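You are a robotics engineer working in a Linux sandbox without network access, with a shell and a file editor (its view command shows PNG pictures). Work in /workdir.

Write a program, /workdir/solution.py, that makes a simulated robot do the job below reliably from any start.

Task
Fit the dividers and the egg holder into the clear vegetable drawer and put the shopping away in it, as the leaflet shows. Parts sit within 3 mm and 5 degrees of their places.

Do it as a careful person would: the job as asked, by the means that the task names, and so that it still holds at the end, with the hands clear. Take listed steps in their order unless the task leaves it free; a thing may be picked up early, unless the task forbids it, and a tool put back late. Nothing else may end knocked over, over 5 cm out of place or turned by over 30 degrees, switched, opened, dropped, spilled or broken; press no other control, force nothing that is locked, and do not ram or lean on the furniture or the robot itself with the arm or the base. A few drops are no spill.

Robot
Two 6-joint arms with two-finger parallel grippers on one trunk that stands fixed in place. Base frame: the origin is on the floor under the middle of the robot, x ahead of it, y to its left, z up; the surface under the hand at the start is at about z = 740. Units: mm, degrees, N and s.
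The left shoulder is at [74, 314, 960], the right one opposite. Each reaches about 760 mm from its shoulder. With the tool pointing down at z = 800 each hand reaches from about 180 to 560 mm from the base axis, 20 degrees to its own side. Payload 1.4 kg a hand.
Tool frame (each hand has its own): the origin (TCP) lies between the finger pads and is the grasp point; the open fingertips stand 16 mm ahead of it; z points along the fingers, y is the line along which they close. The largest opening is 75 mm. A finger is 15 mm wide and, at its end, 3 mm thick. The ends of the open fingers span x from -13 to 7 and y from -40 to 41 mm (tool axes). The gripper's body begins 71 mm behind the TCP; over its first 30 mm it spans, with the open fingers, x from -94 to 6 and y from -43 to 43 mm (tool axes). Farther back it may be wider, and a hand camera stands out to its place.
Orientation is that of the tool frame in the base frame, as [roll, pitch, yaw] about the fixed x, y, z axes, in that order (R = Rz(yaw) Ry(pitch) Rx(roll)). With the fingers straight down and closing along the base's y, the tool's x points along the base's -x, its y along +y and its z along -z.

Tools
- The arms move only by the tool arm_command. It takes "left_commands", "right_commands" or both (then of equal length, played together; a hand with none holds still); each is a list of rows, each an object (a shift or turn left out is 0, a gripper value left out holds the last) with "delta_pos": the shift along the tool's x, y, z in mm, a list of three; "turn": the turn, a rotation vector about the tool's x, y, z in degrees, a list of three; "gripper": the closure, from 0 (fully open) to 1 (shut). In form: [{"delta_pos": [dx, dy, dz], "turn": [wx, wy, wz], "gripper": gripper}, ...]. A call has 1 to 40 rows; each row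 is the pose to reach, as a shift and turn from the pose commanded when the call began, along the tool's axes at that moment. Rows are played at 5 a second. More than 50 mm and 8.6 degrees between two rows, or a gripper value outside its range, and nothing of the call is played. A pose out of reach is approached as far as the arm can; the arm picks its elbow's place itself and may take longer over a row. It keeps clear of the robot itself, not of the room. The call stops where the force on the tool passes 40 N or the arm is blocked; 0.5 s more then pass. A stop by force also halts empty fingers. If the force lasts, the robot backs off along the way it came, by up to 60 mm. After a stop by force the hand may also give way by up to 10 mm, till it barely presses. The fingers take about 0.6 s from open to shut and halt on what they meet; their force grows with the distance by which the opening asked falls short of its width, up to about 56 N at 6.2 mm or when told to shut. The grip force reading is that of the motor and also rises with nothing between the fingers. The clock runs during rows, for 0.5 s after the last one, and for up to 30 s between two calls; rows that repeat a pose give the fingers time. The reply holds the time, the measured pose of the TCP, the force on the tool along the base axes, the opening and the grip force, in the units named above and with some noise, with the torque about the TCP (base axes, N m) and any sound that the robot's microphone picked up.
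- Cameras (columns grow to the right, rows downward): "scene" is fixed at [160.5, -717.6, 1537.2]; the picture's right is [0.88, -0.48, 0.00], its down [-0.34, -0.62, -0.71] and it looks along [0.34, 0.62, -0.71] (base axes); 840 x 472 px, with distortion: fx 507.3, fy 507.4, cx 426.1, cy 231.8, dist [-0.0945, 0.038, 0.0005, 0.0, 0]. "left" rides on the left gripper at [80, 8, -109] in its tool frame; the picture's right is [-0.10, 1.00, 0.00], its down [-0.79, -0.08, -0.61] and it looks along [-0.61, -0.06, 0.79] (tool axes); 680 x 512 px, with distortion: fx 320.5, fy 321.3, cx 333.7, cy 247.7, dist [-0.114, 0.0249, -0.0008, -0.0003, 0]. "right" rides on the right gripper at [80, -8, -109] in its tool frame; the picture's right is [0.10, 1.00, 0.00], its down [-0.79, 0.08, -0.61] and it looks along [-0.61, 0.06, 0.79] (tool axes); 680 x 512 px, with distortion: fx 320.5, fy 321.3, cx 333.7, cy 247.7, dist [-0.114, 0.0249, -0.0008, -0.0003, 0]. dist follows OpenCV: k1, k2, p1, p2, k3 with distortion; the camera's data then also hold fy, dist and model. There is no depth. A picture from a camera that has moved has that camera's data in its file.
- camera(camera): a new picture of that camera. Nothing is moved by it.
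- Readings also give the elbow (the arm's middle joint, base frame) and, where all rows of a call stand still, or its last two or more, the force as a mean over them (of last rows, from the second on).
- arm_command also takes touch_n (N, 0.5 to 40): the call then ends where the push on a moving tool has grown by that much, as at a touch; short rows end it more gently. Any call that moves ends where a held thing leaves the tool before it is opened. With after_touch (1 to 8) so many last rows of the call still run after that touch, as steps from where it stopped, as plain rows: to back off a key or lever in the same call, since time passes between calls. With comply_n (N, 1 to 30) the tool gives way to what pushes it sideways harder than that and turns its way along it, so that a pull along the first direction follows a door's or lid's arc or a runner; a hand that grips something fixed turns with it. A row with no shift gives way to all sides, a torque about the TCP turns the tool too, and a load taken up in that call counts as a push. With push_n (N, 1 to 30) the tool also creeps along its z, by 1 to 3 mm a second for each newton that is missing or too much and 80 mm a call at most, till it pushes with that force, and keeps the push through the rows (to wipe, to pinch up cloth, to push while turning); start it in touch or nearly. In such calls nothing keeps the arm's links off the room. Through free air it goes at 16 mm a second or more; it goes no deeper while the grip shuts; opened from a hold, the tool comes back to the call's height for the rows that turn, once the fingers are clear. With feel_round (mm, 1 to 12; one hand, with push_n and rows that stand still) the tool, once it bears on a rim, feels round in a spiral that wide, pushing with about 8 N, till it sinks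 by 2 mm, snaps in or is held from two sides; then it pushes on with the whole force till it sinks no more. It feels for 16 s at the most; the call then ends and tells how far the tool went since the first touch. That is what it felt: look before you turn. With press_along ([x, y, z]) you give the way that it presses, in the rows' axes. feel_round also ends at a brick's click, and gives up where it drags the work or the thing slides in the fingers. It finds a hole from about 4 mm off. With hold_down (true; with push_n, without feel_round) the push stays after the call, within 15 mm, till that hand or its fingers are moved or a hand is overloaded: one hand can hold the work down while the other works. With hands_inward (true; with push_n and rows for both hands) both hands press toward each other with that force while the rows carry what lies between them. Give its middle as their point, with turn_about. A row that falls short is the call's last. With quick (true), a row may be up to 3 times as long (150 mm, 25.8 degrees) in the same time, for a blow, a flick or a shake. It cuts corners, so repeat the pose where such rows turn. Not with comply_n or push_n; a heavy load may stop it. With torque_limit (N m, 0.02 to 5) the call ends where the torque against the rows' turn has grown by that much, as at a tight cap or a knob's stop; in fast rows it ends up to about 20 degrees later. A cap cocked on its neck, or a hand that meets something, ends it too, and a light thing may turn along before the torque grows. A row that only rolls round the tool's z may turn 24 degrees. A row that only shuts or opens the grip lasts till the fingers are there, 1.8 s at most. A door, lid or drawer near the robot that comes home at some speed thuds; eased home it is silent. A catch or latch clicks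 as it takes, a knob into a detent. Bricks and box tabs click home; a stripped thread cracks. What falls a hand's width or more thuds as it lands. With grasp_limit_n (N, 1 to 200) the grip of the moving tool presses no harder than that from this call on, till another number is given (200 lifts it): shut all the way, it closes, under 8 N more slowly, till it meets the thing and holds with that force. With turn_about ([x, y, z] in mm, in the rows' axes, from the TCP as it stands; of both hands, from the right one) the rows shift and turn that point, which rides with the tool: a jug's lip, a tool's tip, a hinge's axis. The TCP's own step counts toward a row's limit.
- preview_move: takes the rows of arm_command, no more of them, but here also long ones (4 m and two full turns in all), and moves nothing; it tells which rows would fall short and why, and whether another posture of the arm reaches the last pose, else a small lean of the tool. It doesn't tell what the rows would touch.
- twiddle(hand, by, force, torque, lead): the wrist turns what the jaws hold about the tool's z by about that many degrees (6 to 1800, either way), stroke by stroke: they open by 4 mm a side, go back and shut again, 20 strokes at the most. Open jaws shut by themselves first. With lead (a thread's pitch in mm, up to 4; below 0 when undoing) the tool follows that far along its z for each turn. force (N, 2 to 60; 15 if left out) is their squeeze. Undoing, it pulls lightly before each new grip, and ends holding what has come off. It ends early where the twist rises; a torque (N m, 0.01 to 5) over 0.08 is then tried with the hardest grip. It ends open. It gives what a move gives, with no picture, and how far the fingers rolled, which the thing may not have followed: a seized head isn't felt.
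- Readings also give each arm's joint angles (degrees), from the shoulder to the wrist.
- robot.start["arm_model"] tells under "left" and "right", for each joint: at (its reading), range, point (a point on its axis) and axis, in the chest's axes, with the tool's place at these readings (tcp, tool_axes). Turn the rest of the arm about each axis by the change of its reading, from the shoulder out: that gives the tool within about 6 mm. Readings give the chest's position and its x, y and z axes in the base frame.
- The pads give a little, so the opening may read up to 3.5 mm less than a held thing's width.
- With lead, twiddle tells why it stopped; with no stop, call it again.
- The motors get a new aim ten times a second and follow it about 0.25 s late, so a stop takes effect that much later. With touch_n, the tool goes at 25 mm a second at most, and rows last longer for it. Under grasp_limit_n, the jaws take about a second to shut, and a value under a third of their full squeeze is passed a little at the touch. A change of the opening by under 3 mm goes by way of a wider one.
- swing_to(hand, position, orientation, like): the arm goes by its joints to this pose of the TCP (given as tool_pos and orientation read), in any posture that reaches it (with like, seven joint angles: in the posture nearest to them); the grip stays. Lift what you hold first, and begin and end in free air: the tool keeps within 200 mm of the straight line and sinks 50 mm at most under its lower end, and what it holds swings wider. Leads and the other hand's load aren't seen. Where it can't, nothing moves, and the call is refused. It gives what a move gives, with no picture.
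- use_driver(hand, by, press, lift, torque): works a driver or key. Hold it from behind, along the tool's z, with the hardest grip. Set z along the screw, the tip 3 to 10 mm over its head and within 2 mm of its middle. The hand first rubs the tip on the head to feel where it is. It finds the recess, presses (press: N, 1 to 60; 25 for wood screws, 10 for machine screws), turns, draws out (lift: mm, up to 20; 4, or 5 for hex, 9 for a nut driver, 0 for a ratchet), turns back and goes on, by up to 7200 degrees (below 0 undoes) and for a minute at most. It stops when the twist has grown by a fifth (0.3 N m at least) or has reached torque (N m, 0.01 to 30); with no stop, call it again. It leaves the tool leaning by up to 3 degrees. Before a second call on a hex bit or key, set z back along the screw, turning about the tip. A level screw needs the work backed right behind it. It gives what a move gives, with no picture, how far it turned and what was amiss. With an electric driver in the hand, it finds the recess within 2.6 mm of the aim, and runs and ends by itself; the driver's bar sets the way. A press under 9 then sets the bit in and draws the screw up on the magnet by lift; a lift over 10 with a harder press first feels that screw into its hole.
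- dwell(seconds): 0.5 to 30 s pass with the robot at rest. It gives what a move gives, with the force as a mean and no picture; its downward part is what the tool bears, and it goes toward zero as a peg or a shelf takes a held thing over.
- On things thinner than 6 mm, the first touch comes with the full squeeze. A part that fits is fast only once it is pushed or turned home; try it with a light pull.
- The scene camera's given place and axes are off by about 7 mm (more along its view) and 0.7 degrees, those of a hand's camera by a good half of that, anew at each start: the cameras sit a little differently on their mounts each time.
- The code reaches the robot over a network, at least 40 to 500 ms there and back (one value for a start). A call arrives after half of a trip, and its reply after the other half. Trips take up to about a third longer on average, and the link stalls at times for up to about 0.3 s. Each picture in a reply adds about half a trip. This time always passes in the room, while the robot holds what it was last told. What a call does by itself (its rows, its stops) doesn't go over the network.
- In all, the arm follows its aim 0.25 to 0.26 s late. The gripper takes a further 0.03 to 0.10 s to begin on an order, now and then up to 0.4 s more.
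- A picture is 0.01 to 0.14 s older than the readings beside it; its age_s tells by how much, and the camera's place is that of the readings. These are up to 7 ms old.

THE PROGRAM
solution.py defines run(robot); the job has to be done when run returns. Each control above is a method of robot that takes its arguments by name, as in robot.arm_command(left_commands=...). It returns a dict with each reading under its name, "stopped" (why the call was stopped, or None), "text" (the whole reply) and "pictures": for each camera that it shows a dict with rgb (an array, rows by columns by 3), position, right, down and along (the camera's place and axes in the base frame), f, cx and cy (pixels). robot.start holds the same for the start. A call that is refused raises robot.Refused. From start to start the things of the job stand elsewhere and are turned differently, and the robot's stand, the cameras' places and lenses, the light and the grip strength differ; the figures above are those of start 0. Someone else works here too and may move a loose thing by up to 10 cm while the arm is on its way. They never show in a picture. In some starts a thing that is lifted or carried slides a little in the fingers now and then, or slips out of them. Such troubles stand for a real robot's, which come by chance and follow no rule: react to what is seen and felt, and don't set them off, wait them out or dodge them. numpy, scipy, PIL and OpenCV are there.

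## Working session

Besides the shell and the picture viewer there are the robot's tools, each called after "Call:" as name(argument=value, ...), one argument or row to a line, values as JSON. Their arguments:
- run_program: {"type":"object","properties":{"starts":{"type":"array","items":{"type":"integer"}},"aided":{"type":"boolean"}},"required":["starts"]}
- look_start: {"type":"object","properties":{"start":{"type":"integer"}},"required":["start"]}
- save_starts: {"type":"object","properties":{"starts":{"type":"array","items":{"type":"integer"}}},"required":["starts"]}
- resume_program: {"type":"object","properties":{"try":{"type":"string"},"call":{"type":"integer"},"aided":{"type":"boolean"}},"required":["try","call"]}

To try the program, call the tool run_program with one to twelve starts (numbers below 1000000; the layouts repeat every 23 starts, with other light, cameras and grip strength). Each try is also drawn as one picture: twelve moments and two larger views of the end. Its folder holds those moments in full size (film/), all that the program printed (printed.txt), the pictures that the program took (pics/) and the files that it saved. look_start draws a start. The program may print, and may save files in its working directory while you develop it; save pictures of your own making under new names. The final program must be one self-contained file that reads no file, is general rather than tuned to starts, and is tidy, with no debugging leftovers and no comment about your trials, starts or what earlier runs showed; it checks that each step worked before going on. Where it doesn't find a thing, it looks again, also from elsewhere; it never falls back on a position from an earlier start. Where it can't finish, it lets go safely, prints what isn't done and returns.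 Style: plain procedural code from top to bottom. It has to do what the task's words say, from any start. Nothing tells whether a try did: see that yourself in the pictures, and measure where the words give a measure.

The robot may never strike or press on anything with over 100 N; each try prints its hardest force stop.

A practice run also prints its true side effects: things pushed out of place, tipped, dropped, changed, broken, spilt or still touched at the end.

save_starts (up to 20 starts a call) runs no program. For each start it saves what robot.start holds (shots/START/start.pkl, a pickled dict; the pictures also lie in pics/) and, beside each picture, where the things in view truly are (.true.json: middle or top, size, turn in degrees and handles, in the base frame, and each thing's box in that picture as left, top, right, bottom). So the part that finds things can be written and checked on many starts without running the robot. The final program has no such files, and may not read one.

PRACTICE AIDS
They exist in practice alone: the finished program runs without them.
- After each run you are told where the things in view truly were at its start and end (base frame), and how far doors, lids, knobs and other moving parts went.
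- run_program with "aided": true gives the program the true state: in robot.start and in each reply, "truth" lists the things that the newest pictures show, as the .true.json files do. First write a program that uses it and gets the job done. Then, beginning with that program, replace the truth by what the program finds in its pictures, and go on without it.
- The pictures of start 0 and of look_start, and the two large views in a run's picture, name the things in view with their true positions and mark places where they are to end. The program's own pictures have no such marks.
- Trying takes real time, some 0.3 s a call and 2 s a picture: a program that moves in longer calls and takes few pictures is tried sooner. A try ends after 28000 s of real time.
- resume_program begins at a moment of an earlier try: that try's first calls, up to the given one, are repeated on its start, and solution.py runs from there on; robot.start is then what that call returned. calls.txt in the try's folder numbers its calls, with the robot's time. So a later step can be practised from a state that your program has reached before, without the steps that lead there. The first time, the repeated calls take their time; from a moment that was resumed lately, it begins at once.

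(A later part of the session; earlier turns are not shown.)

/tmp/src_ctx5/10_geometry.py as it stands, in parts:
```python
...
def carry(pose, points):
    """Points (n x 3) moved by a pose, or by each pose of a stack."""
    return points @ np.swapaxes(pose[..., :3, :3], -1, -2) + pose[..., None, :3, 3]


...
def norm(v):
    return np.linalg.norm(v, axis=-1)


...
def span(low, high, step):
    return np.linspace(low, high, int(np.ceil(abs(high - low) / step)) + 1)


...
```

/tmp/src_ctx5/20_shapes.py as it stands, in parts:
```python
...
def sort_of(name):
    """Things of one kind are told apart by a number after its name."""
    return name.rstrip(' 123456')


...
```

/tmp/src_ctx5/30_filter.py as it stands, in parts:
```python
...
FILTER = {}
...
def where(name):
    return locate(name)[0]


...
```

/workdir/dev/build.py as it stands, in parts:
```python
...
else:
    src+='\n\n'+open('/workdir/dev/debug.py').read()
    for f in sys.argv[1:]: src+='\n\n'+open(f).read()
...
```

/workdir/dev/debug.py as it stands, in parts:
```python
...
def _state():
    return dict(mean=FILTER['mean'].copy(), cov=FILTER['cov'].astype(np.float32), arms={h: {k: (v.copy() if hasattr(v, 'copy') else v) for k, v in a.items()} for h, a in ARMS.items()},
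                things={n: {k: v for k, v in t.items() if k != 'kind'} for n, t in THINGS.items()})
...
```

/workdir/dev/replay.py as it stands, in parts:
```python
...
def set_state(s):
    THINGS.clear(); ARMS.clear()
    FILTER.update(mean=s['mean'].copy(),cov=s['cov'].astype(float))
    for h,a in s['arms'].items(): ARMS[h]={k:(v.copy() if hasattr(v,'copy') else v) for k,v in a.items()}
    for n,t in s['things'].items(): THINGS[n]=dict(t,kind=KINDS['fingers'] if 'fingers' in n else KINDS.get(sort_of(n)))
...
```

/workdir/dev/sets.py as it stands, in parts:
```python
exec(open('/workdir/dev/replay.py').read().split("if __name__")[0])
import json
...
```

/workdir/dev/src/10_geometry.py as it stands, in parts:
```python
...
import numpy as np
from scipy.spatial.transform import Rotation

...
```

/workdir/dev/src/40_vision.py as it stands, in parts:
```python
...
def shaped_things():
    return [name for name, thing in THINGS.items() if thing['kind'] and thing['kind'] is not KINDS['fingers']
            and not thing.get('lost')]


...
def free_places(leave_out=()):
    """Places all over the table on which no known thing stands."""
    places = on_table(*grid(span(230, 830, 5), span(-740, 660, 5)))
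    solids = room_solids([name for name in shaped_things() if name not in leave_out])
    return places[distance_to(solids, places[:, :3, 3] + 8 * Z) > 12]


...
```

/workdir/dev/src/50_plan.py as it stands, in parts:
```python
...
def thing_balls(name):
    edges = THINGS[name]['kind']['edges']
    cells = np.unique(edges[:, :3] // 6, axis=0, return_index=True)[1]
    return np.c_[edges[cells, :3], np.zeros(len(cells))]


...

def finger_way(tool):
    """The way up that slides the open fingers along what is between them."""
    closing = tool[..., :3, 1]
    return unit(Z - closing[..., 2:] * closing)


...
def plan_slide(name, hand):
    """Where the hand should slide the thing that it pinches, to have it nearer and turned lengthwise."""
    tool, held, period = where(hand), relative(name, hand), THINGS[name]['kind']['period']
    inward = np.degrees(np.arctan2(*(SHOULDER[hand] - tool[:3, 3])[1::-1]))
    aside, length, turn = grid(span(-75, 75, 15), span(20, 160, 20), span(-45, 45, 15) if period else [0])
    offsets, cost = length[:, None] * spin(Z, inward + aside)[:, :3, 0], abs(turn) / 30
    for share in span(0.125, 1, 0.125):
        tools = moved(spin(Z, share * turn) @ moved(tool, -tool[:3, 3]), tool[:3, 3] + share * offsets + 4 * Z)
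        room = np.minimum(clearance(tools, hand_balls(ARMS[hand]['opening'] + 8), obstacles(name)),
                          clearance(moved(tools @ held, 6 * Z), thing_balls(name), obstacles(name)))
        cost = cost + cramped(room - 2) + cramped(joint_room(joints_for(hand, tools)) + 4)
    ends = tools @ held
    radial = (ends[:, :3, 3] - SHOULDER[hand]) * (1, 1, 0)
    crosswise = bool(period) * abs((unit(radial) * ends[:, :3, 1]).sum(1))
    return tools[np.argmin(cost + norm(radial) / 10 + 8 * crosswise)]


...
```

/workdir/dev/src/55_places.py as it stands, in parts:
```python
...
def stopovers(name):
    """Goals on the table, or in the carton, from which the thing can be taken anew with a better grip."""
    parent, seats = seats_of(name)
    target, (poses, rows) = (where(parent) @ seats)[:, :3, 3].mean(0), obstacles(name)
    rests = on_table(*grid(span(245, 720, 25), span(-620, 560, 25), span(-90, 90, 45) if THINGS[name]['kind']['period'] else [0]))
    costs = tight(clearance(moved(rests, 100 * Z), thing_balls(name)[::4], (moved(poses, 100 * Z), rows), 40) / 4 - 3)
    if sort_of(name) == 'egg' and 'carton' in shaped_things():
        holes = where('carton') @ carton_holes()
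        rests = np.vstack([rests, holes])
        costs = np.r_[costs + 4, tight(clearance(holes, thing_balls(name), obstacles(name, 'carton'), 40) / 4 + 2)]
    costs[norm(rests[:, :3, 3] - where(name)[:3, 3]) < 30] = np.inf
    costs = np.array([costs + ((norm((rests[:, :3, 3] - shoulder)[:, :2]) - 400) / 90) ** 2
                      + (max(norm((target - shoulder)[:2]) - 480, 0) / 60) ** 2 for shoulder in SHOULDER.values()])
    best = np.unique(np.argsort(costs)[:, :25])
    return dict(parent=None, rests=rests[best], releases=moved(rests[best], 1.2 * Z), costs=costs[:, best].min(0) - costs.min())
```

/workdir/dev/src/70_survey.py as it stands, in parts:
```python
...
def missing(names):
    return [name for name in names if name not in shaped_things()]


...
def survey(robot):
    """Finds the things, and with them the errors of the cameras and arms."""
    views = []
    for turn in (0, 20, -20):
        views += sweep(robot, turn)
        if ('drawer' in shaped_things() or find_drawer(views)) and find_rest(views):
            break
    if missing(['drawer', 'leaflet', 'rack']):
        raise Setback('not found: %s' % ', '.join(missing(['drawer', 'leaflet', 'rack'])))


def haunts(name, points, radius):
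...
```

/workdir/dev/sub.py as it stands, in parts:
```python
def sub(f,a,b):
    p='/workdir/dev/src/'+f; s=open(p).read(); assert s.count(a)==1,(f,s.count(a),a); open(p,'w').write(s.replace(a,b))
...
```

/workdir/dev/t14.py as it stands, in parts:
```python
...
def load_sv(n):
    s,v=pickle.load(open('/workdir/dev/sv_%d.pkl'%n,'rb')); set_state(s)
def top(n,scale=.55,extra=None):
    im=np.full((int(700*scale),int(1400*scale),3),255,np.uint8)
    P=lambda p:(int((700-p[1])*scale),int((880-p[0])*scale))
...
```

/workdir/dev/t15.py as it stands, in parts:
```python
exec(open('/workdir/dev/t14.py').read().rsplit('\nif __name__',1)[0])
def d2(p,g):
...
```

View /workdir/view/a.png

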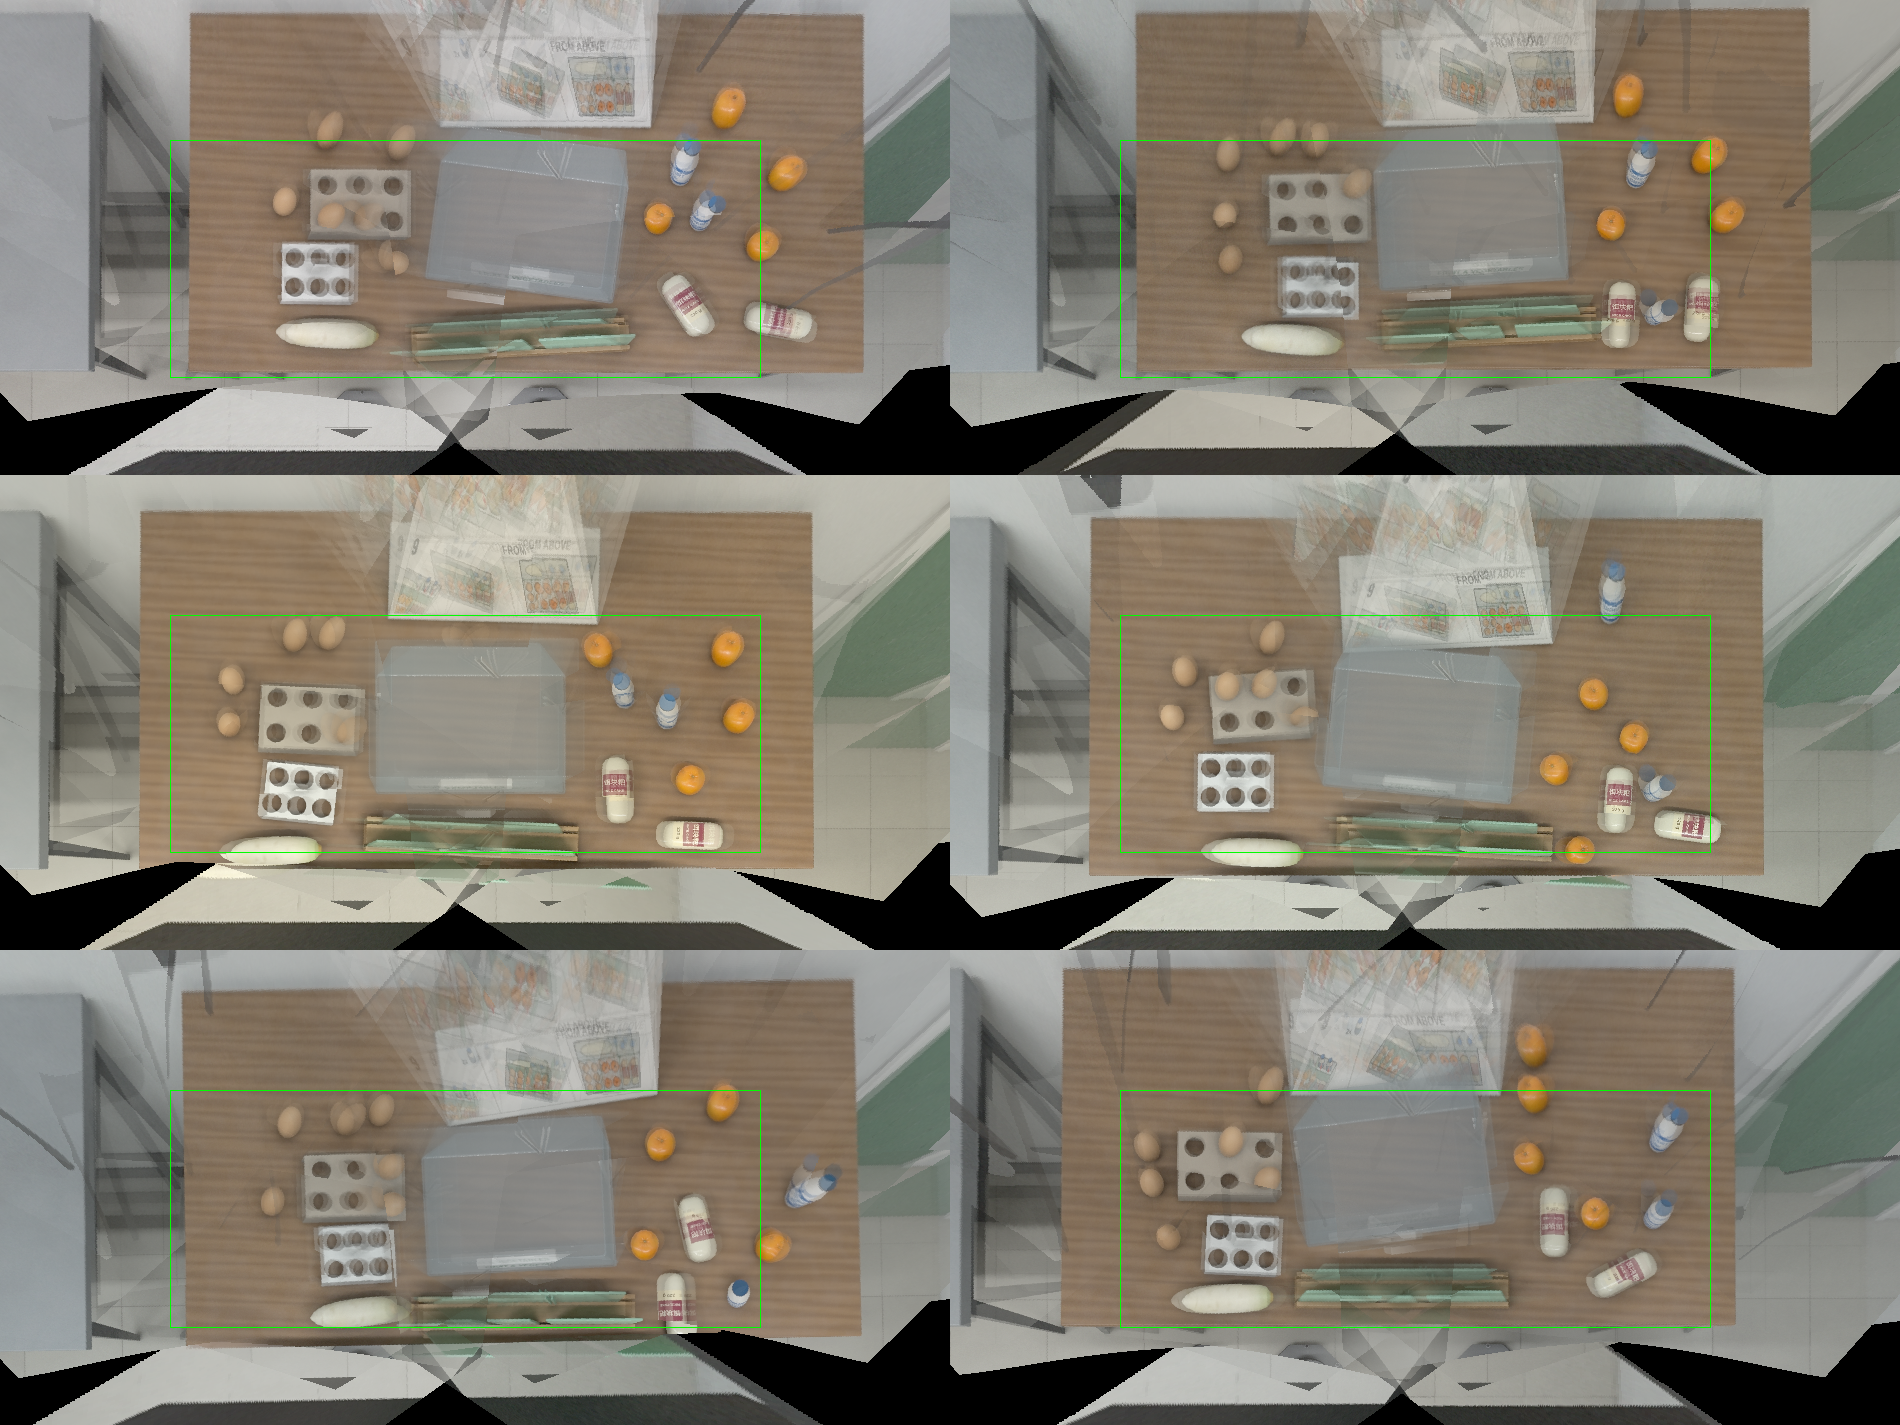

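```bash
cd /workdir; python3 - <<'E'
exec(open('/workdir/dev/sub.py').read())
sub('10_geometry.py','''from scipy.spatial.transform import Rotation''','''from scipy.spatial import ConvexHull
from scipy.spatial.transform import Rotation''')
sub('40_vision.py','''span(230, 830, 5), span(-740, 660, 5)''','''span(215, 850, 5), span(-790, 660, 5)''')
sub('55_places.py','''    if sort_of(name) == 'egg' and 'carton' in shaped_things():
        holes''','''    costs[overhang(carry(rests, thing_balls(name)[::4, :3])).max(1) > 5] = np.inf
    if sort_of(name) == 'egg' and 'carton' in shaped_things():
        holes''')
sub('55_places.py','''span(245, 720, 25), span(-620, 560, 25)''','''span(240, 720, 20), span(-660, 560, 20)''')
sub('50_plan.py','''def finger_way(tool):''','''def overhang(points):
    """How far points lie outside that part of the table on which things were seen to stand."""
    return (points[..., :2] @ FILTER['table'][:, :2].T + FILTER['table'][:, 2]).max(-1)


def finger_way(tool):''')
sub('50_plan.py','''    return tools[np.argmin(cost + norm(radial) / 10 + 8 * crosswise)]''','''    return tools[np.argmin(cost + norm(radial) / 10 + 8 * crosswise + np.maximum(overhang(ends[:, :3, 3]), 0))]''')
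sub('70_survey.py','''', '.join(missing(['drawer', 'leaflet', 'rack'])))
''','''', '.join(missing(['drawer', 'leaflet', 'rack'])))
    FILTER['table'] = ConvexHull(np.vstack([carry(where(name), thing_balls(name)[:, :3])[:, :2] for name in shaped_things()])).equations
''')
s=open('/workdir/dev/t14.py').read()
s=s.replace("set_state(s)\n","set_state(s)\n    FILTER['table'] = ConvexHull(np.vstack([carry(where(name), thing_balls(name)[:, :3])[:, :2] for name in shaped_things()])).equations\n",1)
open('/workdir/dev/t14.py','w').write(s)
s=open('/workdir/dev/debug.py').read()
s=s.replace("return dict(mean=FILTER['mean'].copy(),","return dict(table=FILTER.get('table'), mean=FILTER['mean'].copy(),")
open('/workdir/dev/debug.py','w').write(s)
s=open('/workdir/dev/replay.py').read()
s=s.replace("FILTER.update(mean=s['mean'].copy(),","FILTER.update(table=s.get('table'),mean=s['mean'].copy(),")
open('/workdir/dev/replay.py','w').write(s)
E
export OMP_NUM_THREADS=1; (python3 dev/t15.py 24,2,6 > /tmp/o1 & python3 dev/t15.py 43,33,0 > /tmp/o2; wait); cat /tmp/o1 /tmp/o2; python3 dev/build.py
```

```text
24 egg 2        PINCH r 9.1 [ 2.  7. 39.  0. 31.  2.  9.] off -4.1 hover room 3.9 release 12.2 to [260. 220. 740.]
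24 rice cake 2  -> r 10.6 t24 l24 up32 (2.2,0.0,7.1)
24 cpu 44 []
2 egg 2        PINCH l 4.1 [ 20. -17.  40.   0.  31.   3.  13.] off -3.2 hover room 9.8 release 0.1 to [548. 305. 751.]
2 rice cake 2  -> r 10.6 t24 l24 up32 (2.2,0.0,7.1)
2 cpu 43 []
6 egg 2        -> l 10.2 t40 l6 up4 (6.5,0.5,0.0)
6 mandarin 3   PINCH r 8.0 [  1. -21.  60.   0.  27.   6.  16.] off -0.4 hover room 8.9 slide by 160 to [ 617. -614.  740.]
6 mandarin 3   RELAY [ 440. -540.  741.] r 1.3 t40 l0 up1 (1.2,0.1,0.0)
6 rice cake 1  -> r 10.6 t24 l24 up32 (2.2,0.0,7.1)
6 cpu 54 []
43 long divider -> l 15.7 t55 l0 up0 (10.7,0.0,0.0)
43 mandarin 3   PINCH r 11.3 [-30.  20.  60.   0.  27.   4.  18.] off 1.8 hover room 8.1 slide by 20 to [ 766. -442.  740.]
43 mandarin 3   PINCH r 1.8 [-12.  -0.  59.   0.  27.   1.  11.] off -5.1 hover room 6.4 slide by 20 to [ 748. -433.  740.]
43 mandarin 3   RELAY [ 500. -400.  741.] r 2.8 t55 l0 up1 (1.9,0.8,0.0)
43 rice cake 1  -> r 11.0 t24 l24 up32 (2.1,0.2,7.1)
43 cpu 65 []
33 rice cake 2  -> r 10.6 t24 l24 up32 (2.2,0.0,7.1)
33 bottle 2     RELAY [ 380. -540.  741.] r 3.4 t60 l0 up1 (2.4,1.0,0.0)
33 cpu 45 []
0 egg 4        -> l 13.0 t45 l6 up4 (6.7,1.3,0.0)
0 egg 1        -> l 10.5 t19 l12 up4 (6.5,1.0,0.0)
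0 mandarin 3   RELAY [ 480. -200.  741.] r 3.0 t20 l0 up1 (0.7,0.0,2.2)
0 rice cake 1  -> r 10.7 t24 l24 up32 (2.2,0.0,7.1)
0 cpu 36 []
2162 lines
```

Call:
run_program(
  starts=[46,47,48,49,51,52,55,56,59,66,67,68],
  aided=true,
)

```text
start 46: the program did not end by itself; ended at 85 s after 53 calls; force stops 0; side effects: none; picture: runs/019_start46/film.png
truly, at the start (base frame, mm): vegetable drawer middle [522.0, 69.0, 782.0], turned -90.0 degrees; long divider middle [355.0, 47.0, 780.0], turned -89.0 degrees; cross divider middle [311.0, 181.0, 780.0], turned -89.0 degrees; cross divider middle [314.0, -89.0, 780.0], turned -89.0 degrees; short divider middle [313.0, 46.0, 780.0], turned -89.0 degrees; egg holder middle [443.0, 421.0, 765.0], turned 0.0 degrees; brown egg middle [546.0, 316.0, 779.0], turned -90.0 degrees; brown egg middle [545.0, 382.0, 779.0], turned -90.0 degrees; brown egg middle [589.0, 547.0, 768.0], turned 158.0 degrees; brown egg middle [708.0, 357.0, 768.0], turned 96.0 degrees; brown egg middle [717.0, 465.0, 768.0], turned -116.0 degrees; brown egg middle [511.0, 534.0, 768.0], turned -73.0 degrees; mandarin middle [682.0, -177.0, 760.0], turned -107.0 degrees; mandarin middle [713.0, -300.0, 760.0], turned -121.0 degrees; mandarin middle [571.0, -192.0, 760.0], turned 54.0 degrees; mandarin middle [617.0, -324.0, 760.0], turned 144.0 degrees
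truly, at the end (base frame, mm): vegetable drawer middle [522.0, 69.0, 782.0], turned -90.0 degrees; long divider middle [355.0, 47.0, 780.0], turned -89.0 degrees; cross divider middle [311.0, 181.0, 780.0], turned -89.0 degrees; egg holder middle [443.0, 421.0, 765.0], turned 0.0 degrees; brown egg middle [546.0, 316.0, 779.0], turned -90.0 degrees; brown egg middle [545.0, 382.0, 779.0], turned -90.0 degrees; brown egg middle [589.0, 547.0, 768.0], turned 158.0 degrees; brown egg middle [708.0, 357.0, 768.0], turned 96.0 degrees; brown egg middle [717.0, 465.0, 768.0], turned -116.0 degrees; brown egg middle [511.0, 534.0, 768.0], turned -73.0 degrees; mandarin middle [682.0, -177.0, 760.0], turned -107.0 degrees; mandarin middle [713.0, -300.0, 760.0], turned -121.0 degrees; mandarin middle [571.0, -192.0, 760.0], turned 54.0 degrees; mandarin middle [617.0, -324.0, 760.0], turned 144.0 degrees; small rice cake pack middle [360.0, -239.0, 758.0], turned 77.0 degrees; yoghurt drink bottle middle [605.0, -423.0, 776.0], turned -138.0 degrees

start 47: the simulator could not run this start; take another

start 48: the program did not end by itself; ended at 82 s after 53 calls; force stops 0; side effects: none; picture: runs/019_start48/film.png
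truly, at the start (base frame, mm): vegetable drawer middle [522.0, -77.0, 782.0], turned -92.0 degrees; long divider middle [355.0, -100.0, 780.0], turned -90.0 degrees; cross divider middle [313.0, 35.0, 780.0], turned -90.0 degrees; cross divider middle [313.0, -235.0, 780.0], turned -90.0 degrees; short divider middle [313.0, -100.0, 780.0], turned -90.0 degrees; egg holder middle [425.0, 209.0, 765.0], turned -1.0 degrees; brown egg middle [552.0, 174.0, 779.0], turned -90.0 degrees; brown egg middle [400.0, 363.0, 768.0], turned 54.0 degrees; brown egg middle [585.0, 399.0, 768.0], turned -164.0 degrees; brown egg middle [695.0, 201.0, 768.0], turned 64.0 degrees; brown egg middle [694.0, 109.0, 768.0], turned 80.0 degrees; brown egg middle [508.0, 380.0, 768.0], turned 82.0 degrees; mandarin middle [738.0, -346.0, 760.0], turned -151.0 degrees; mandarin middle [733.0, -466.0, 760.0], turned 142.0 degrees; mandarin middle [500.0, -388.0, 760.0], turned 89.0 degrees; mandarin middle [575.0, -404.0, 760.0], turned -94.0 degrees
truly, at the end (base frame, mm): vegetable drawer middle [522.0, -77.0, 782.0], turned -92.0 degrees; long divider middle [355.0, -100.0, 780.0], turned -90.0 degrees; cross divider middle [313.0, 35.0, 780.0], turned -90.0 degrees; cross divider middle [313.0, -235.0, 780.0], turned -90.0 degrees; short divider middle [313.0, -100.0, 780.0], turned -90.0 degrees; egg holder middle [425.0, 209.0, 765.0], turned -1.0 degrees; brown egg middle [552.0, 174.0, 779.0], turned -90.0 degrees; brown egg middle [400.0, 363.0, 768.0], turned 54.0 degrees; brown egg middle [585.0, 399.0, 768.0], turned -164.0 degrees; brown egg middle [695.0, 201.0, 768.0], turned 64.0 degrees; brown egg middle [694.0, 109.0, 768.0], turned 80.0 degrees; brown egg middle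 [508.0, 380.0, 768.0], turned 82.0 degrees; mandarin middle [738.0, -346.0, 760.0], turned -151.0 degrees; mandarin middle [733.0, -466.0, 760.0], turned 142.0 degrees; mandarin middle [500.0, -388.0, 760.0], turned 89.0 degrees; mandarin middle [575.0, -404.0, 760.0], turned -94.0 degrees

start 49: the simulator could not run this start; take another

start 51: the program ran to its end; ended at 1632 s after 829 calls; force stops 0; side effects: none; picture: runs/019_start51/film.png
truly, at the start (base frame, mm): vegetable drawer middle [517.0, -48.0, 782.0], turned -89.0 degrees; long divider middle [345.0, -77.0, 780.0], turned -91.0 degrees; cross divider middle [305.0, 58.0, 780.0], turned -91.0 degrees; cross divider middle [301.0, -212.0, 780.0], turned -91.0 degrees; short divider middle [303.0, -77.0, 780.0], turned -91.0 degrees; egg holder middle [437.0, 309.0, 765.0], turned 1.0 degrees; brown egg middle [565.0, 432.0, 768.0], turned -108.0 degrees; brown egg middle [548.0, 274.0, 779.0], turned -94.0 degrees; brown egg middle [425.0, 422.0, 768.0], turned 178.0 degrees; brown egg middle [609.0, 204.0, 779.0], turned -94.0 degrees; brown egg middle [614.0, 269.0, 779.0], turned -94.0 degrees; brown egg middle [707.0, 355.0, 768.0], turned 133.0 degrees; mandarin middle [421.0, -463.0, 760.0], turned -141.0 degrees; mandarin middle [613.0, -449.0, 760.0], turned 13.0 degrees; mandarin middle [520.0, -564.0, 760.0], turned -79.0 degrees; mandarin middle [353.0, -349.0, 760.0], turned -93.0 degrees
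truly, at the end (base frame, mm): vegetable drawer middle [518.0, -48.0, 782.0], turned -89.0 degrees; long divider middle [565.0, -46.0, 779.0], turned -89.0 degrees; cross divider middle [486.0, -109.0, 779.0], turned -178.0 degrees; cross divider middle [484.0, 15.0, 779.0], turned -179.0 degrees; short divider middle [605.0, -98.0, 779.0], turned -180.0 degrees; egg holder middle [484.0, 77.0, 769.0], turned -89.0 degrees; brown egg middle [531.0, 51.0, 781.0], turned -163.0 degrees; brown egg middle [531.0, 104.0, 781.0], turned -44.0 degrees; brown egg middle [437.0, 103.0, 781.0], turned -165.0 degrees; brown egg middle [484.0, 104.0, 782.0], turned -166.0 degrees; brown egg middle [438.0, 49.0, 781.0], turned 166.0 degrees; brown egg middle [485.0, 50.0, 782.0], turned 41.0 degrees; mandarin middle [525.0, -78.0, 764.0], turned -92.0 degrees; mandarin middle [523.0, -17.0, 764.0], turned 84.0 degrees; mandarin middle [453.0, -19.0, 764.0], turned 95.0 degrees; mandarin middle [454.0, -82.0, 764.0], turned 93.0 degrees
setback with the long divider: the left arm stopped: stopped in row 9 (left hand): the held thing left the tool; the commanded pose is now the measured one
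again: the short divider does not go down
setback with the long divider: the left arm stopped: stopped in row 9 (left hand): the held thing left the tool; the commanded pose is now the measured one
again: the short divider does not go down
everything is in its place
cpu 180 s, calls 607, views 218

start 52: the simulator could not run this start; take another

start 55: the simulator could not run this start; take another

start 56: the program did not end by itself; ended at 79 s after 53 calls; force stops 0; side effects: none; picture: runs/019_start56/film.png
truly, at the start (base frame, mm): vegetable drawer middle [470.0, -119.0, 782.0], turned -88.0 degrees; long divider middle [281.0, -100.0, 780.0], turned -90.0 degrees; cross divider middle [240.0, 35.0, 780.0], turned -90.0 degrees; cross divider middle [238.0, -235.0, 780.0], turned -90.0 degrees; short divider middle [239.0, -100.0, 780.0], turned -90.0 degrees; egg holder middle [382.0, 258.0, 765.0], turned -177.0 degrees; brown egg middle [502.0, 174.0, 779.0], turned -90.0 degrees; brown egg middle [502.0, 240.0, 779.0], turned -90.0 degrees; brown egg middle [432.0, 137.0, 768.0], turned -76.0 degrees; brown egg middle [667.0, 308.0, 768.0], turned 120.0 degrees; brown egg middle [434.0, 385.0, 768.0], turned -99.0 degrees; brown egg middle [646.0, 205.0, 768.0], turned 175.0 degrees; mandarin middle [685.0, -480.0, 760.0], turned -35.0 degrees; mandarin middle [592.0, -417.0, 760.0], turned -81.0 degrees; mandarin middle [456.0, -373.0, 760.0], turned 83.0 degrees; mandarin middle [286.0, -589.0, 760.0], turned 137.0 degrees
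truly, at the end (base frame, mm): vegetable drawer middle [470.0, -119.0, 782.0], turned -88.0 degrees; long divider middle [281.0, -100.0, 780.0], turned -90.0 degrees; cross divider middle [238.0, -235.0, 780.0], turned -90.0 degrees; egg holder middle [382.0, 258.0, 765.0], turned -177.0 degrees; brown egg middle [502.0, 174.0, 779.0], turned -90.0 degrees; brown egg middle [502.0, 240.0, 779.0], turned -90.0 degrees; brown egg middle [432.0, 137.0, 768.0], turned -76.0 degrees; brown egg middle [667.0, 308.0, 768.0], turned 120.0 degrees; brown egg middle [434.0, 385.0, 768.0], turned -99.0 degrees; brown egg middle [646.0, 205.0, 768.0], turned 175.0 degrees; mandarin middle [685.0, -480.0, 760.0], turned -35.0 degrees; mandarin middle [592.0, -417.0, 760.0], turned -81.0 degrees; mandarin middle [456.0, -373.0, 760.0], turned 83.0 degrees; mandarin middle [286.0, -589.0, 760.0], turned 137.0 degrees; small rice cake pack middle [286.0, -395.0, 758.0], turned 138.0 degrees; yoghurt drink bottle middle [431.0, -465.0, 776.0], turned 34.0 degrees

start 59: the simulator could not run this start; take another

start 66: the simulator could not run this start; take another

start 67: the simulator could not run this start; take another

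start 68: the program did not end by itself; ended at 76 s after 53 calls; force stops 0; side effects: none; picture: runs/019_start68/film.png
truly, at the start (base frame, mm): vegetable drawer middle [552.0, 8.0, 782.0], turned -83.0 degrees; long divider middle [347.0, -7.0, 780.0], turned -90.0 degrees; cross divider middle [305.0, 128.0, 780.0], turned -90.0 degrees; cross divider middle [305.0, -142.0, 780.0], turned -90.0 degrees; short divider middle [305.0, -7.0, 780.0], turned -90.0 degrees; egg holder middle [413.0, 314.0, 765.0], turned -3.0 degrees; brown egg middle [536.0, 275.0, 779.0], turned -91.0 degrees; brown egg middle [600.0, 493.0, 768.0], turned 36.0 degrees; brown egg middle [426.0, 455.0, 768.0], turned 137.0 degrees; brown egg middle [712.0, 266.0, 768.0], turned 53.0 degrees; brown egg middle [603.0, 340.0, 779.0], turned -91.0 degrees; brown egg middle [531.0, 488.0, 768.0], turned -179.0 degrees; mandarin middle [472.0, -393.0, 760.0], turned -15.0 degrees; mandarin middle [793.0, -273.0, 760.0], turned 46.0 degrees; mandarin middle [583.0, -268.0, 760.0], turned -46.0 degrees; mandarin middle [704.0, -274.0, 760.0], turned -85.0 degrees
truly, at the end (base frame, mm): vegetable drawer middle [552.0, 8.0, 782.0], turned -83.0 degrees; long divider middle [347.0, -7.0, 780.0], turned -90.0 degrees; cross divider middle [305.0, 128.0, 780.0], turned -90.0 degrees; cross divider middle [305.0, -142.0, 780.0], turned -90.0 degrees; egg holder middle [413.0, 314.0, 765.0], turned -3.0 degrees; brown egg middle [536.0, 275.0, 779.0], turned -91.0 degrees; brown egg middle [600.0, 493.0, 768.0], turned 36.0 degrees; brown egg middle [426.0, 455.0, 768.0], turned 137.0 degrees; brown egg middle [712.0, 266.0, 768.0], turned 53.0 degrees; brown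 egg middle [603.0, 340.0, 779.0], turned -91.0 degrees; brown egg middle [531.0, 488.0, 768.0], turned -179.0 degrees; mandarin middle [472.0, -393.0, 760.0], turned -15.0 degrees; mandarin middle [793.0, -273.0, 760.0], turned 46.0 degrees; mandarin middle [583.0, -268.0, 760.0], turned -46.0 degrees; mandarin middle [704.0, -274.0, 760.0], turned -85.0 degrees; small rice cake pack middle [455.0, -316.0, 758.0], turned 90.0 degrees
```

```bash
cd /workdir; free -m; ls runs | grep 019; ls -la runs/019_start46 runs/019_start47 2>/dev/null | head -40; cat runs/019_start46/printed.txt; tail -3 runs/019_start46/calls.txt; cat runs/019_start46/debug.txt | tail; dmesg 2>/dev/null | tail -8; cat /sys/fs/cgroup/memory.max /sys/fs/cgroup/memory.events 2>/dev/null; ps aux --sort=-rss | head -5
```

```text
               total        used        free      shared  buff/cache   available
Mem:            3984         302        3658          13         244        3681
Swap:              0           0           0
019_start46
019_start47
019_start48
019_start49
019_start51
019_start52
019_start55
019_start56
019_start59
019_start66
019_start67
019_start68
runs/019_start46:
total 1100
drwxr-xr-x  4 agent agent   4096 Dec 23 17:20 .
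drwxr-xr-x 60 agent agent   4096 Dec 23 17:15 ..
-rw-r--r--  1 agent agent   1068 Jan  1  1970 calls.txt
-rw-r--r--  1 agent agent    458 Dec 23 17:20 debug.txt
drwxr-xr-x  2 agent agent   4096 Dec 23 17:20 film
-rw-r--r--  1 agent agent 995274 Jan  1  1970 film.png
drwxr-xr-x  2 agent agent   4096 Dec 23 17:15 pics
-rw-r--r--  1 agent agent      0 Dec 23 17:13 printed.txt
-rw-r--r--  1 agent agent 105479 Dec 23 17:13 solution.py

runs/019_start47:
total 124
drwxr-xr-x  4 agent agent   4096 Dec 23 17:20 .
drwxr-xr-x 60 agent agent   4096 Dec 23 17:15 ..
drwxr-xr-x  2 agent agent   4096 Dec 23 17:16 .link
-rw-r--r--  1 agent agent    278 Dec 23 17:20 debug.txt
drwxr-xr-x  2 agent agent   4096 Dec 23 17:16 pics
-rw-r--r--  1 agent agent      0 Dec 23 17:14 printed.txt
-rw-r--r--  1 agent agent 105479 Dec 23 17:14 solution.py
51 80.8 s arm_command
52 81.1 s camera
53 84.7 s arm_command
leaflet 0.85(742,20,-2) 0.56(742,50,-2) 0.45(737,-45,-4) 0.48(742,74,-2) 0.52(752,2,0)
rack 0.90(354,52,91) 0.61(354,12,91) 0.62(354,-44,90) 0.61(354,84,90) 0.55(354,-12,91)
egg holder 0.87(440,425,88) 0.34(460,445,176) 0.35(460,400,176) 0.34(420,445,0) 0.45(440,380,88)
carton 0.69(575,390,88) 0.45(545,420,0) 0.34(575,450,88) 0.35(545,350,0) 0.34(575,370,88)
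radish 1 0.65(325,430,-96) 0.39(325,450,-96) 0.34(320,410,-96) 0.27(325,470,88) 0.23(325,490,88)
USER       PID %CPU %MEM    VSZ   RSS TTY      STAT START   TIME COMMAND
root         1  0.2  0.3  66212 13960 ?        S<Ll 09:48   1:17 /process_api --firecracker-init --addr 0.0.0.0:2024 --max-ws-buffer-size 32768 --block-local-connections --log-vsock-port 5002 --control-vsock-port 5001 --listen-vsock-port 2024 --tcp-readiness-only --auth-required
agent    30070  0.0  0.1   7112  4232 ?        R    18:01   0:00 ps aux --sort=-rss
agent      445  0.0  0.0   6144  3392 ?        Ss   09:49   0:00 bash /dev/fd/3
```

```bash
cd /workdir; cut -c1-230 runs/019_start51/debug.txt | sed -n 1,140p
```

```text
leaflet 0.79(674,-100,4) 0.37(699,-94,-6) 0.32(804,-88,2) 0.25(784,-100,-10) 0.32(719,-94,4)
rack 0.87(346,-76,90) 0.58(346,-116,90) 0.59(346,-52,90) 0.55(346,20,90) 0.54(346,-28,90)
egg holder 0.83(430,315,88) 0.32(450,335,0) 0.33(455,290,0) 0.30(410,295,0) 0.31(410,340,0)
carton 0.58(580,280,88) 0.35(545,315,176) 0.34(580,340,88) 0.26(525,285,88) 0.24(610,305,176)
radish 1 0.60(320,260,-80) 0.34(315,280,-80) 0.47(320,240,-87) 0.24(315,300,96) 0.29(705,-465,96)
rice cake 1 0.76(515,-320,32) 0.74(720,-495,104) 0.33(500,-335,24) 0.21(695,-500,128) 0.21(260,645,0) 0.26(715,-475,119)
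bottle 1 0.78(360,-545,0) 0.76(335,-425,0) 0.07(315,-395,0)
mandarin 1 0.82(525,-555,0) 0.83(425,-460,0) 0.84(615,-440,0) 0.82(355,-345,0) 0.30(540,-570,0) 0.27(635,-440,0) 0.15(355,-365,0) 0.14(440,-445,0)
  v0 l: 
  v1 l: 
  v2 l: 
  v3 l: 
  v4 l: 
  v5 l: 
  v6 l: 
  v7 l: 
  v8 r: 
  v9 r: !rad1=0.29/0.2/19
  v10 r: !carn=0.41/0.7/34
  v11 r: 
  strays {'cross divider 1': np.float64(0.59)}
  v12 r: 
  v13 r: 
  v14 r: 
  v15 r: 
egg 1 0.76(545,281,86) 0.72(607,211,86) 0.67(611,277,86) 0.58(420,430,0) 0.53(705,365,0) 0.57(560,440,0) 0.24(685,360,0) 0.16(725,365,0) 0.21(545,425,0) 0.21(690,380,0)
  v0 l: 
  v1 l: !egg6=0.36/0.9/17
  v2 l: 
  v3 l: 
  strays {'cross divider 2': np.float64(0.65)}
  v4 l: 
  v5 l: 
  v6 l: 
  v7 l: 
  v8 r: 
  v9 r: !rad1=0.29/0.2/19 !egg5=0.41/0.3/15
  v10 r: !egg6=0.22/0.2/10
  v11 r: !egg6=0.36/0.2/20
  v12 r: !egg6=0.36/0.4/18
  v13 r: 
  v14 r: 
  v15 r: 
>> long divider to drawer left cost 6.6 [6.5 0.  0. ] at [347. -73.] grasp [94.35 -0.   61.04] tilt 50 call 35 view 16
  strays {'cross divider 1': np.float64(0.68)}
  v16 l: drar=0.66/2.1/170
  v17 l: drar=0.72/2.4/158
   at grasp, miss [ 0.15 -0.58  0.24  0.17  0.15 -0.15] opening 28.3
   gripped 3.4 miss [ 0.12 -0.57  0.31  0.14  0.16 -0.09]
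   call 44 t 104.0 stopped in row 9 (left hand): the held thing left the tool; the commanded pose is now the measured one []
SETBACK the left arm stopped: stopped in row 9 (left hand): the held thing left the tool; the commanded pose is now the measured one
  v18 r: 
  v19 r: 
long divider 0.83(346,-56,90) 0.88(346,-80,90)
  v18 r: 
  v19 r: 
  found long divider [347.4  -75.66 744.72] was [351.62 -74.64 765.  ]
>> long divider to drawer left cost 6.6 [6.5 0.  0. ] at [347. -76.] grasp [94.35 -0.   61.04] tilt 50 call 50 view 20
  strays {'cross divider 2': np.float64(0.52)}
  v20 l: drar=0.69/2.0/170
  v21 l: drar=0.74/1.7/160
   at grasp, miss [ 2.18 -1.07  0.54  0.42  0.24 -0.19] opening 27.9
   gripped 3.4 miss [ 3.26 -1.28  0.61  0.46  0.25 -0.27]
  strays {'short divider': np.float64(0.67)}
  v22 l: drar=0.65/1.3/184
  v23 r: drar=0.73/0.7/95 lonr=0.68/2.2/175 !rad1=0.38/0.3/37 !egg6=0.32/0.0/11
   slid [ 1.33 -0.07 -2.69 -0.43  0.62 -0.48] doubt [0.44 0.41 0.51 0.28 0.26 0.27] cost 0.1 ['left', 'right'] True
  v24 r: drar=0.74/0.6/94 lonr=0.61/2.2/172 !rad1=0.38/0.4/37
   stage 88 off [ 1.41  0.43  0.28  1.41  1.57 -0.19] doubt [0.51 0.45 0.46 0.24 0.22 0.23] True
  v25 r: drar=0.74/0.4/96 lonr=0.72/2.5/172 !rad1=0.39/0.2/37 !egg6=0.33/0.0/9
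   stage 88 off [ 2.71  1.55 -1.05  2.72 -0.4  -3.06] doubt [0.44 0.42 0.42 0.21 0.2  0.21] True
  v26 r: drar=0.72/0.4/93 lonr=0.71/1.6/173 !rad1=0.39/0.2/40 !egg6=0.33/0.0/9
   stage 88 off [ 0.26  0.97  0.46  0.27  1.86 -0.89] doubt [0.43 0.4  0.4  0.2  0.19 0.19] True
  v27 r: drar=0.73/0.3/88 lonr=0.68/1.2/173 !rad1=0.39/0.3/40
   stage 88 off [ 0.02 -1.36  2.28  0.02 -0.46  0.67] doubt [0.42 0.39 0.39 0.19 0.18 0.19] True
  v28 r: drar=0.74/0.4/86 lonr=0.85/0.9/176 !rad1=0.39/0.1/40
   stage 72 off [-0.31  0.51  0.13 -0.31  0.39 -0.08] doubt [0.42 0.42 0.42 0.18 0.18 0.18] True
  v29 r: drar=0.70/0.5/156 lonr=0.84/2.8/156 !rad1=0.40/0.3/38
   stage 45 off [-0.46 -0.64 -2.75 -0.46 -1.53 -2.32] doubt [0.41 0.43 0.46 0.17 0.21 0.18] True
  v30 r: drar=0.70/0.5/155 lonr=0.86/0.5/156 !rad1=0.39/0.2/39
   stage 45 off [-0.46 -0.19 -0.32 -0.46 -1.42  0.05] doubt [0.41 0.39 0.45 0.16 0.2  0.17] True
  v31 r: drar=0.71/0.4/154 lonr=0.86/2.5/159 !rad1=0.41/0.2/37
   stage 45 off [-0.74 -0.16  1.15 -0.74 -0.85  1.69] doubt [0.4  0.38 0.44 0.15 0.2  0.17] True
   at release, miss [-2.55 -0.2  -0.71 -0.16  0.01 -0.07]
  v32 r: drar=0.69/0.4/157 !rad1=0.41/0.2/35
   ends [-0.18 -0.86 -0.03  0.14 -0.05 -0.11] in drawer [42.86 -0.18  2.97] True
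>> short divider to drawer right cost 0.6 [0.5 0.  0. ] at [305. -74.] grasp [-1.64  0.   57.85] tilt 35 call 76 view 33
  v33 r: drar=0.72/2.2/188
  v34 r: drar=0.64/2.1/205 !cro2=0.30/0.5/18
   at grasp, miss [-0.22 -1.93  0.46 -0.21  0.14  0.04] opening 28.1
   gripped 3.0 miss [-0.09 -0.84  1.25 -0.43 -0.09  0.03]
  v35 r: drar=0.66/1.7/125
  v36 l: drar=0.74/2.1/160 shor=0.77/2.6/39
   slid [-2.88 -0.03 -0.48  0.74  0.79 -0.08] doubt [0.79 0.64 0.68 0.53 0.82 0.48] cost 0.1 ['right', 'left'] True
  v37 l: drar=0.77/1.0/148 shor=0.77/1.3/37
   stage 88 off [ 1.73  1.07 -1.45  1.74  1.19 -0.55] doubt [0.77 0.78 0.67 0.5  0.73 0.42] True
  v38 l: drar=0.77/0.6/149 shor=0.76/1.2/40
   stage 88 off [2.02 0.82 1.43 2.02 1.23 1.04] doubt [0.78 0.81 0.69 0.48 0.7  0.38] True
  v39 l: drar=0.76/0.5/149 shor=0.78/1.3/39
   stage 88 off [ 2.66  1.69  0.92  2.67  1.77 -0.04] doubt [0.78 0.79 0.68 0.46 0.69 0.35] True
  v40 l: drar=0.76/0.4/150 shor=0.79/1.2/40
   stage 88 off [-0.06  2.05  0.85 -0.06  1.61  1.07] doubt [0.74 0.78 0.65 0.42 0.63 0.33] True
  v41 l: drar=0.77/0.2/134 shor=0.78/0.7/40
   stage 72 off [ 0.44  0.51 -0.62  0.44  0.41 -0.91] doubt [0.75 0.79 0.67 0.38 0.62 0.32] True
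  v42 l: drar=0.76/1.8/133 shor=0.81/1.9/33
   stage 45 off [ 4.02  1.08 16.13  4.04  1.33 14.33] doubt [0.77 0.81 0.72 0.36 0.67 0.32] True
AGAIN the short divider does not go down
  v43 r: drar=0.64/1.3/123
  v44 l: drar=0.74/0.6/162 shor=0.80/1.6/48
   slid [ 0.57 -0.12 -1.36  0.02 -0.18 -0.27] doubt [0.65 0.54 0.51 0.38 0.64 0.33] cost 0.0 ['right', 'left'] True
  v45 l: drar=0.74/0.9/163 shor=0.78/1.3/45
   stage 88 off [-0.46  0.57 -2.21 -0.46  0.4  -1.9 ] doubt [0.68 0.73 0.53 0.38 0.6  0.32] True
  v46 l: drar=0.74/0.8/163 shor=0.80/1.0/45
   stage 72 off [0.82 1.09 2.02 0.82 1.08 1.88] doubt [0.68 0.76 0.52 0.35 0.55 0.3 ] True
  v47 l: drar=0.73/0.7/150 shor=0.79/1.6/29
   stage 45 off [ 0.38 -1.14 -1.23  0.38 -0.87 -1.22] doubt [0.86 0.82 0.63 0.35 0.75 0.3 ] True
   at release, miss [-0.03  0.61 -0.23  0.16 -0.25  0.12]
  v48 l: drar=0.74/0.7/145
   ends [-0.64 -0.6   0.25  0.17 -0.    0.26] in drawer [ 80.24 -51.69   3.25] True
>> cross divider 1 to drawer right cost 0.1 [0.1 0.  0. ] at [304.  62.] grasp [-1.97  0.   57.65] tilt 10 call 114 view 49
  strays {'cross divider 1': np.float64(0.9)}
  v49 r: drar=0.79/1.8/122
  v50 r: drar=0.67/2.3/128
   at grasp, miss [-0.04  0.54 -0.7   0.21 -0.1  -0.26] opening 28.1
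   gripped 3.0 miss [ 0.77 -0.2  -0.22  0.23 -0.1  -0.15]
  v51 r: drar=0.61/3.0/204
  v52 l: drar=0.70/1.3/153 cro1=0.70/2.1/84
   slid [ 0.31  0.05 -2.53  0.34 -0.56 -0.61] doubt [0.43 0.47 0.42 0.38 0.33 0.4 ] cost 0.0 ['right', 'left'] True
  v53 l: drar=0.68/0.7/147 cro1=0.71/1.2/84 !shor=0.39/0.6/19
   stage 88 off [ 0.4   1.82 -2.53  0.4   1.5  -1.96] doubt [0.38 0.52 0.38 0.3  0.31 0.36] True
  v54 l: drar=0.70/0.6/147 cro1=0.70/1.1/88 !shor=0.40/0.7/19
   stage 88 off [ 1.41  2.58  1.32  1.42  1.7  -0.08] doubt [0.37 0.55 0.36 0.27 0.29 0.32] True
  v55 l: drar=0.68/0.3/150 cro1=0.66/0.9/82 !shor=0.31/0.7/19
   stage 88 off [ 0.    0.53  0.26  0.   -0.02  0.22] doubt [0.39 0.59 0.37 0.25 0.29 0.3 ] True
  v56 l: drar=0.67/0.7/171 cro1=0.69/1.6/78 !shor=0.35/0.7/19
   stage 72 off [0.25 1.02 0.36 0.25 0.78 1.18] doubt [0.39 0.62 0.4  0.23 0.31 0.29] True
  v57 l: drar=0.71/0.4/161 cro1=0.72/0.7/75 !shor=0.32/0.9/19
   stage 45 off [ 0.33  0.22 -0.67  0.33 -0.03 -0.06] doubt [0.41 0.66 0.45 0.22 0.32 0.28] True
   at release, miss [-0.16  1.06 -0.96 -0.08 -0.09 -0.29]
  v58 l: drar=0.72/0.5/158
```

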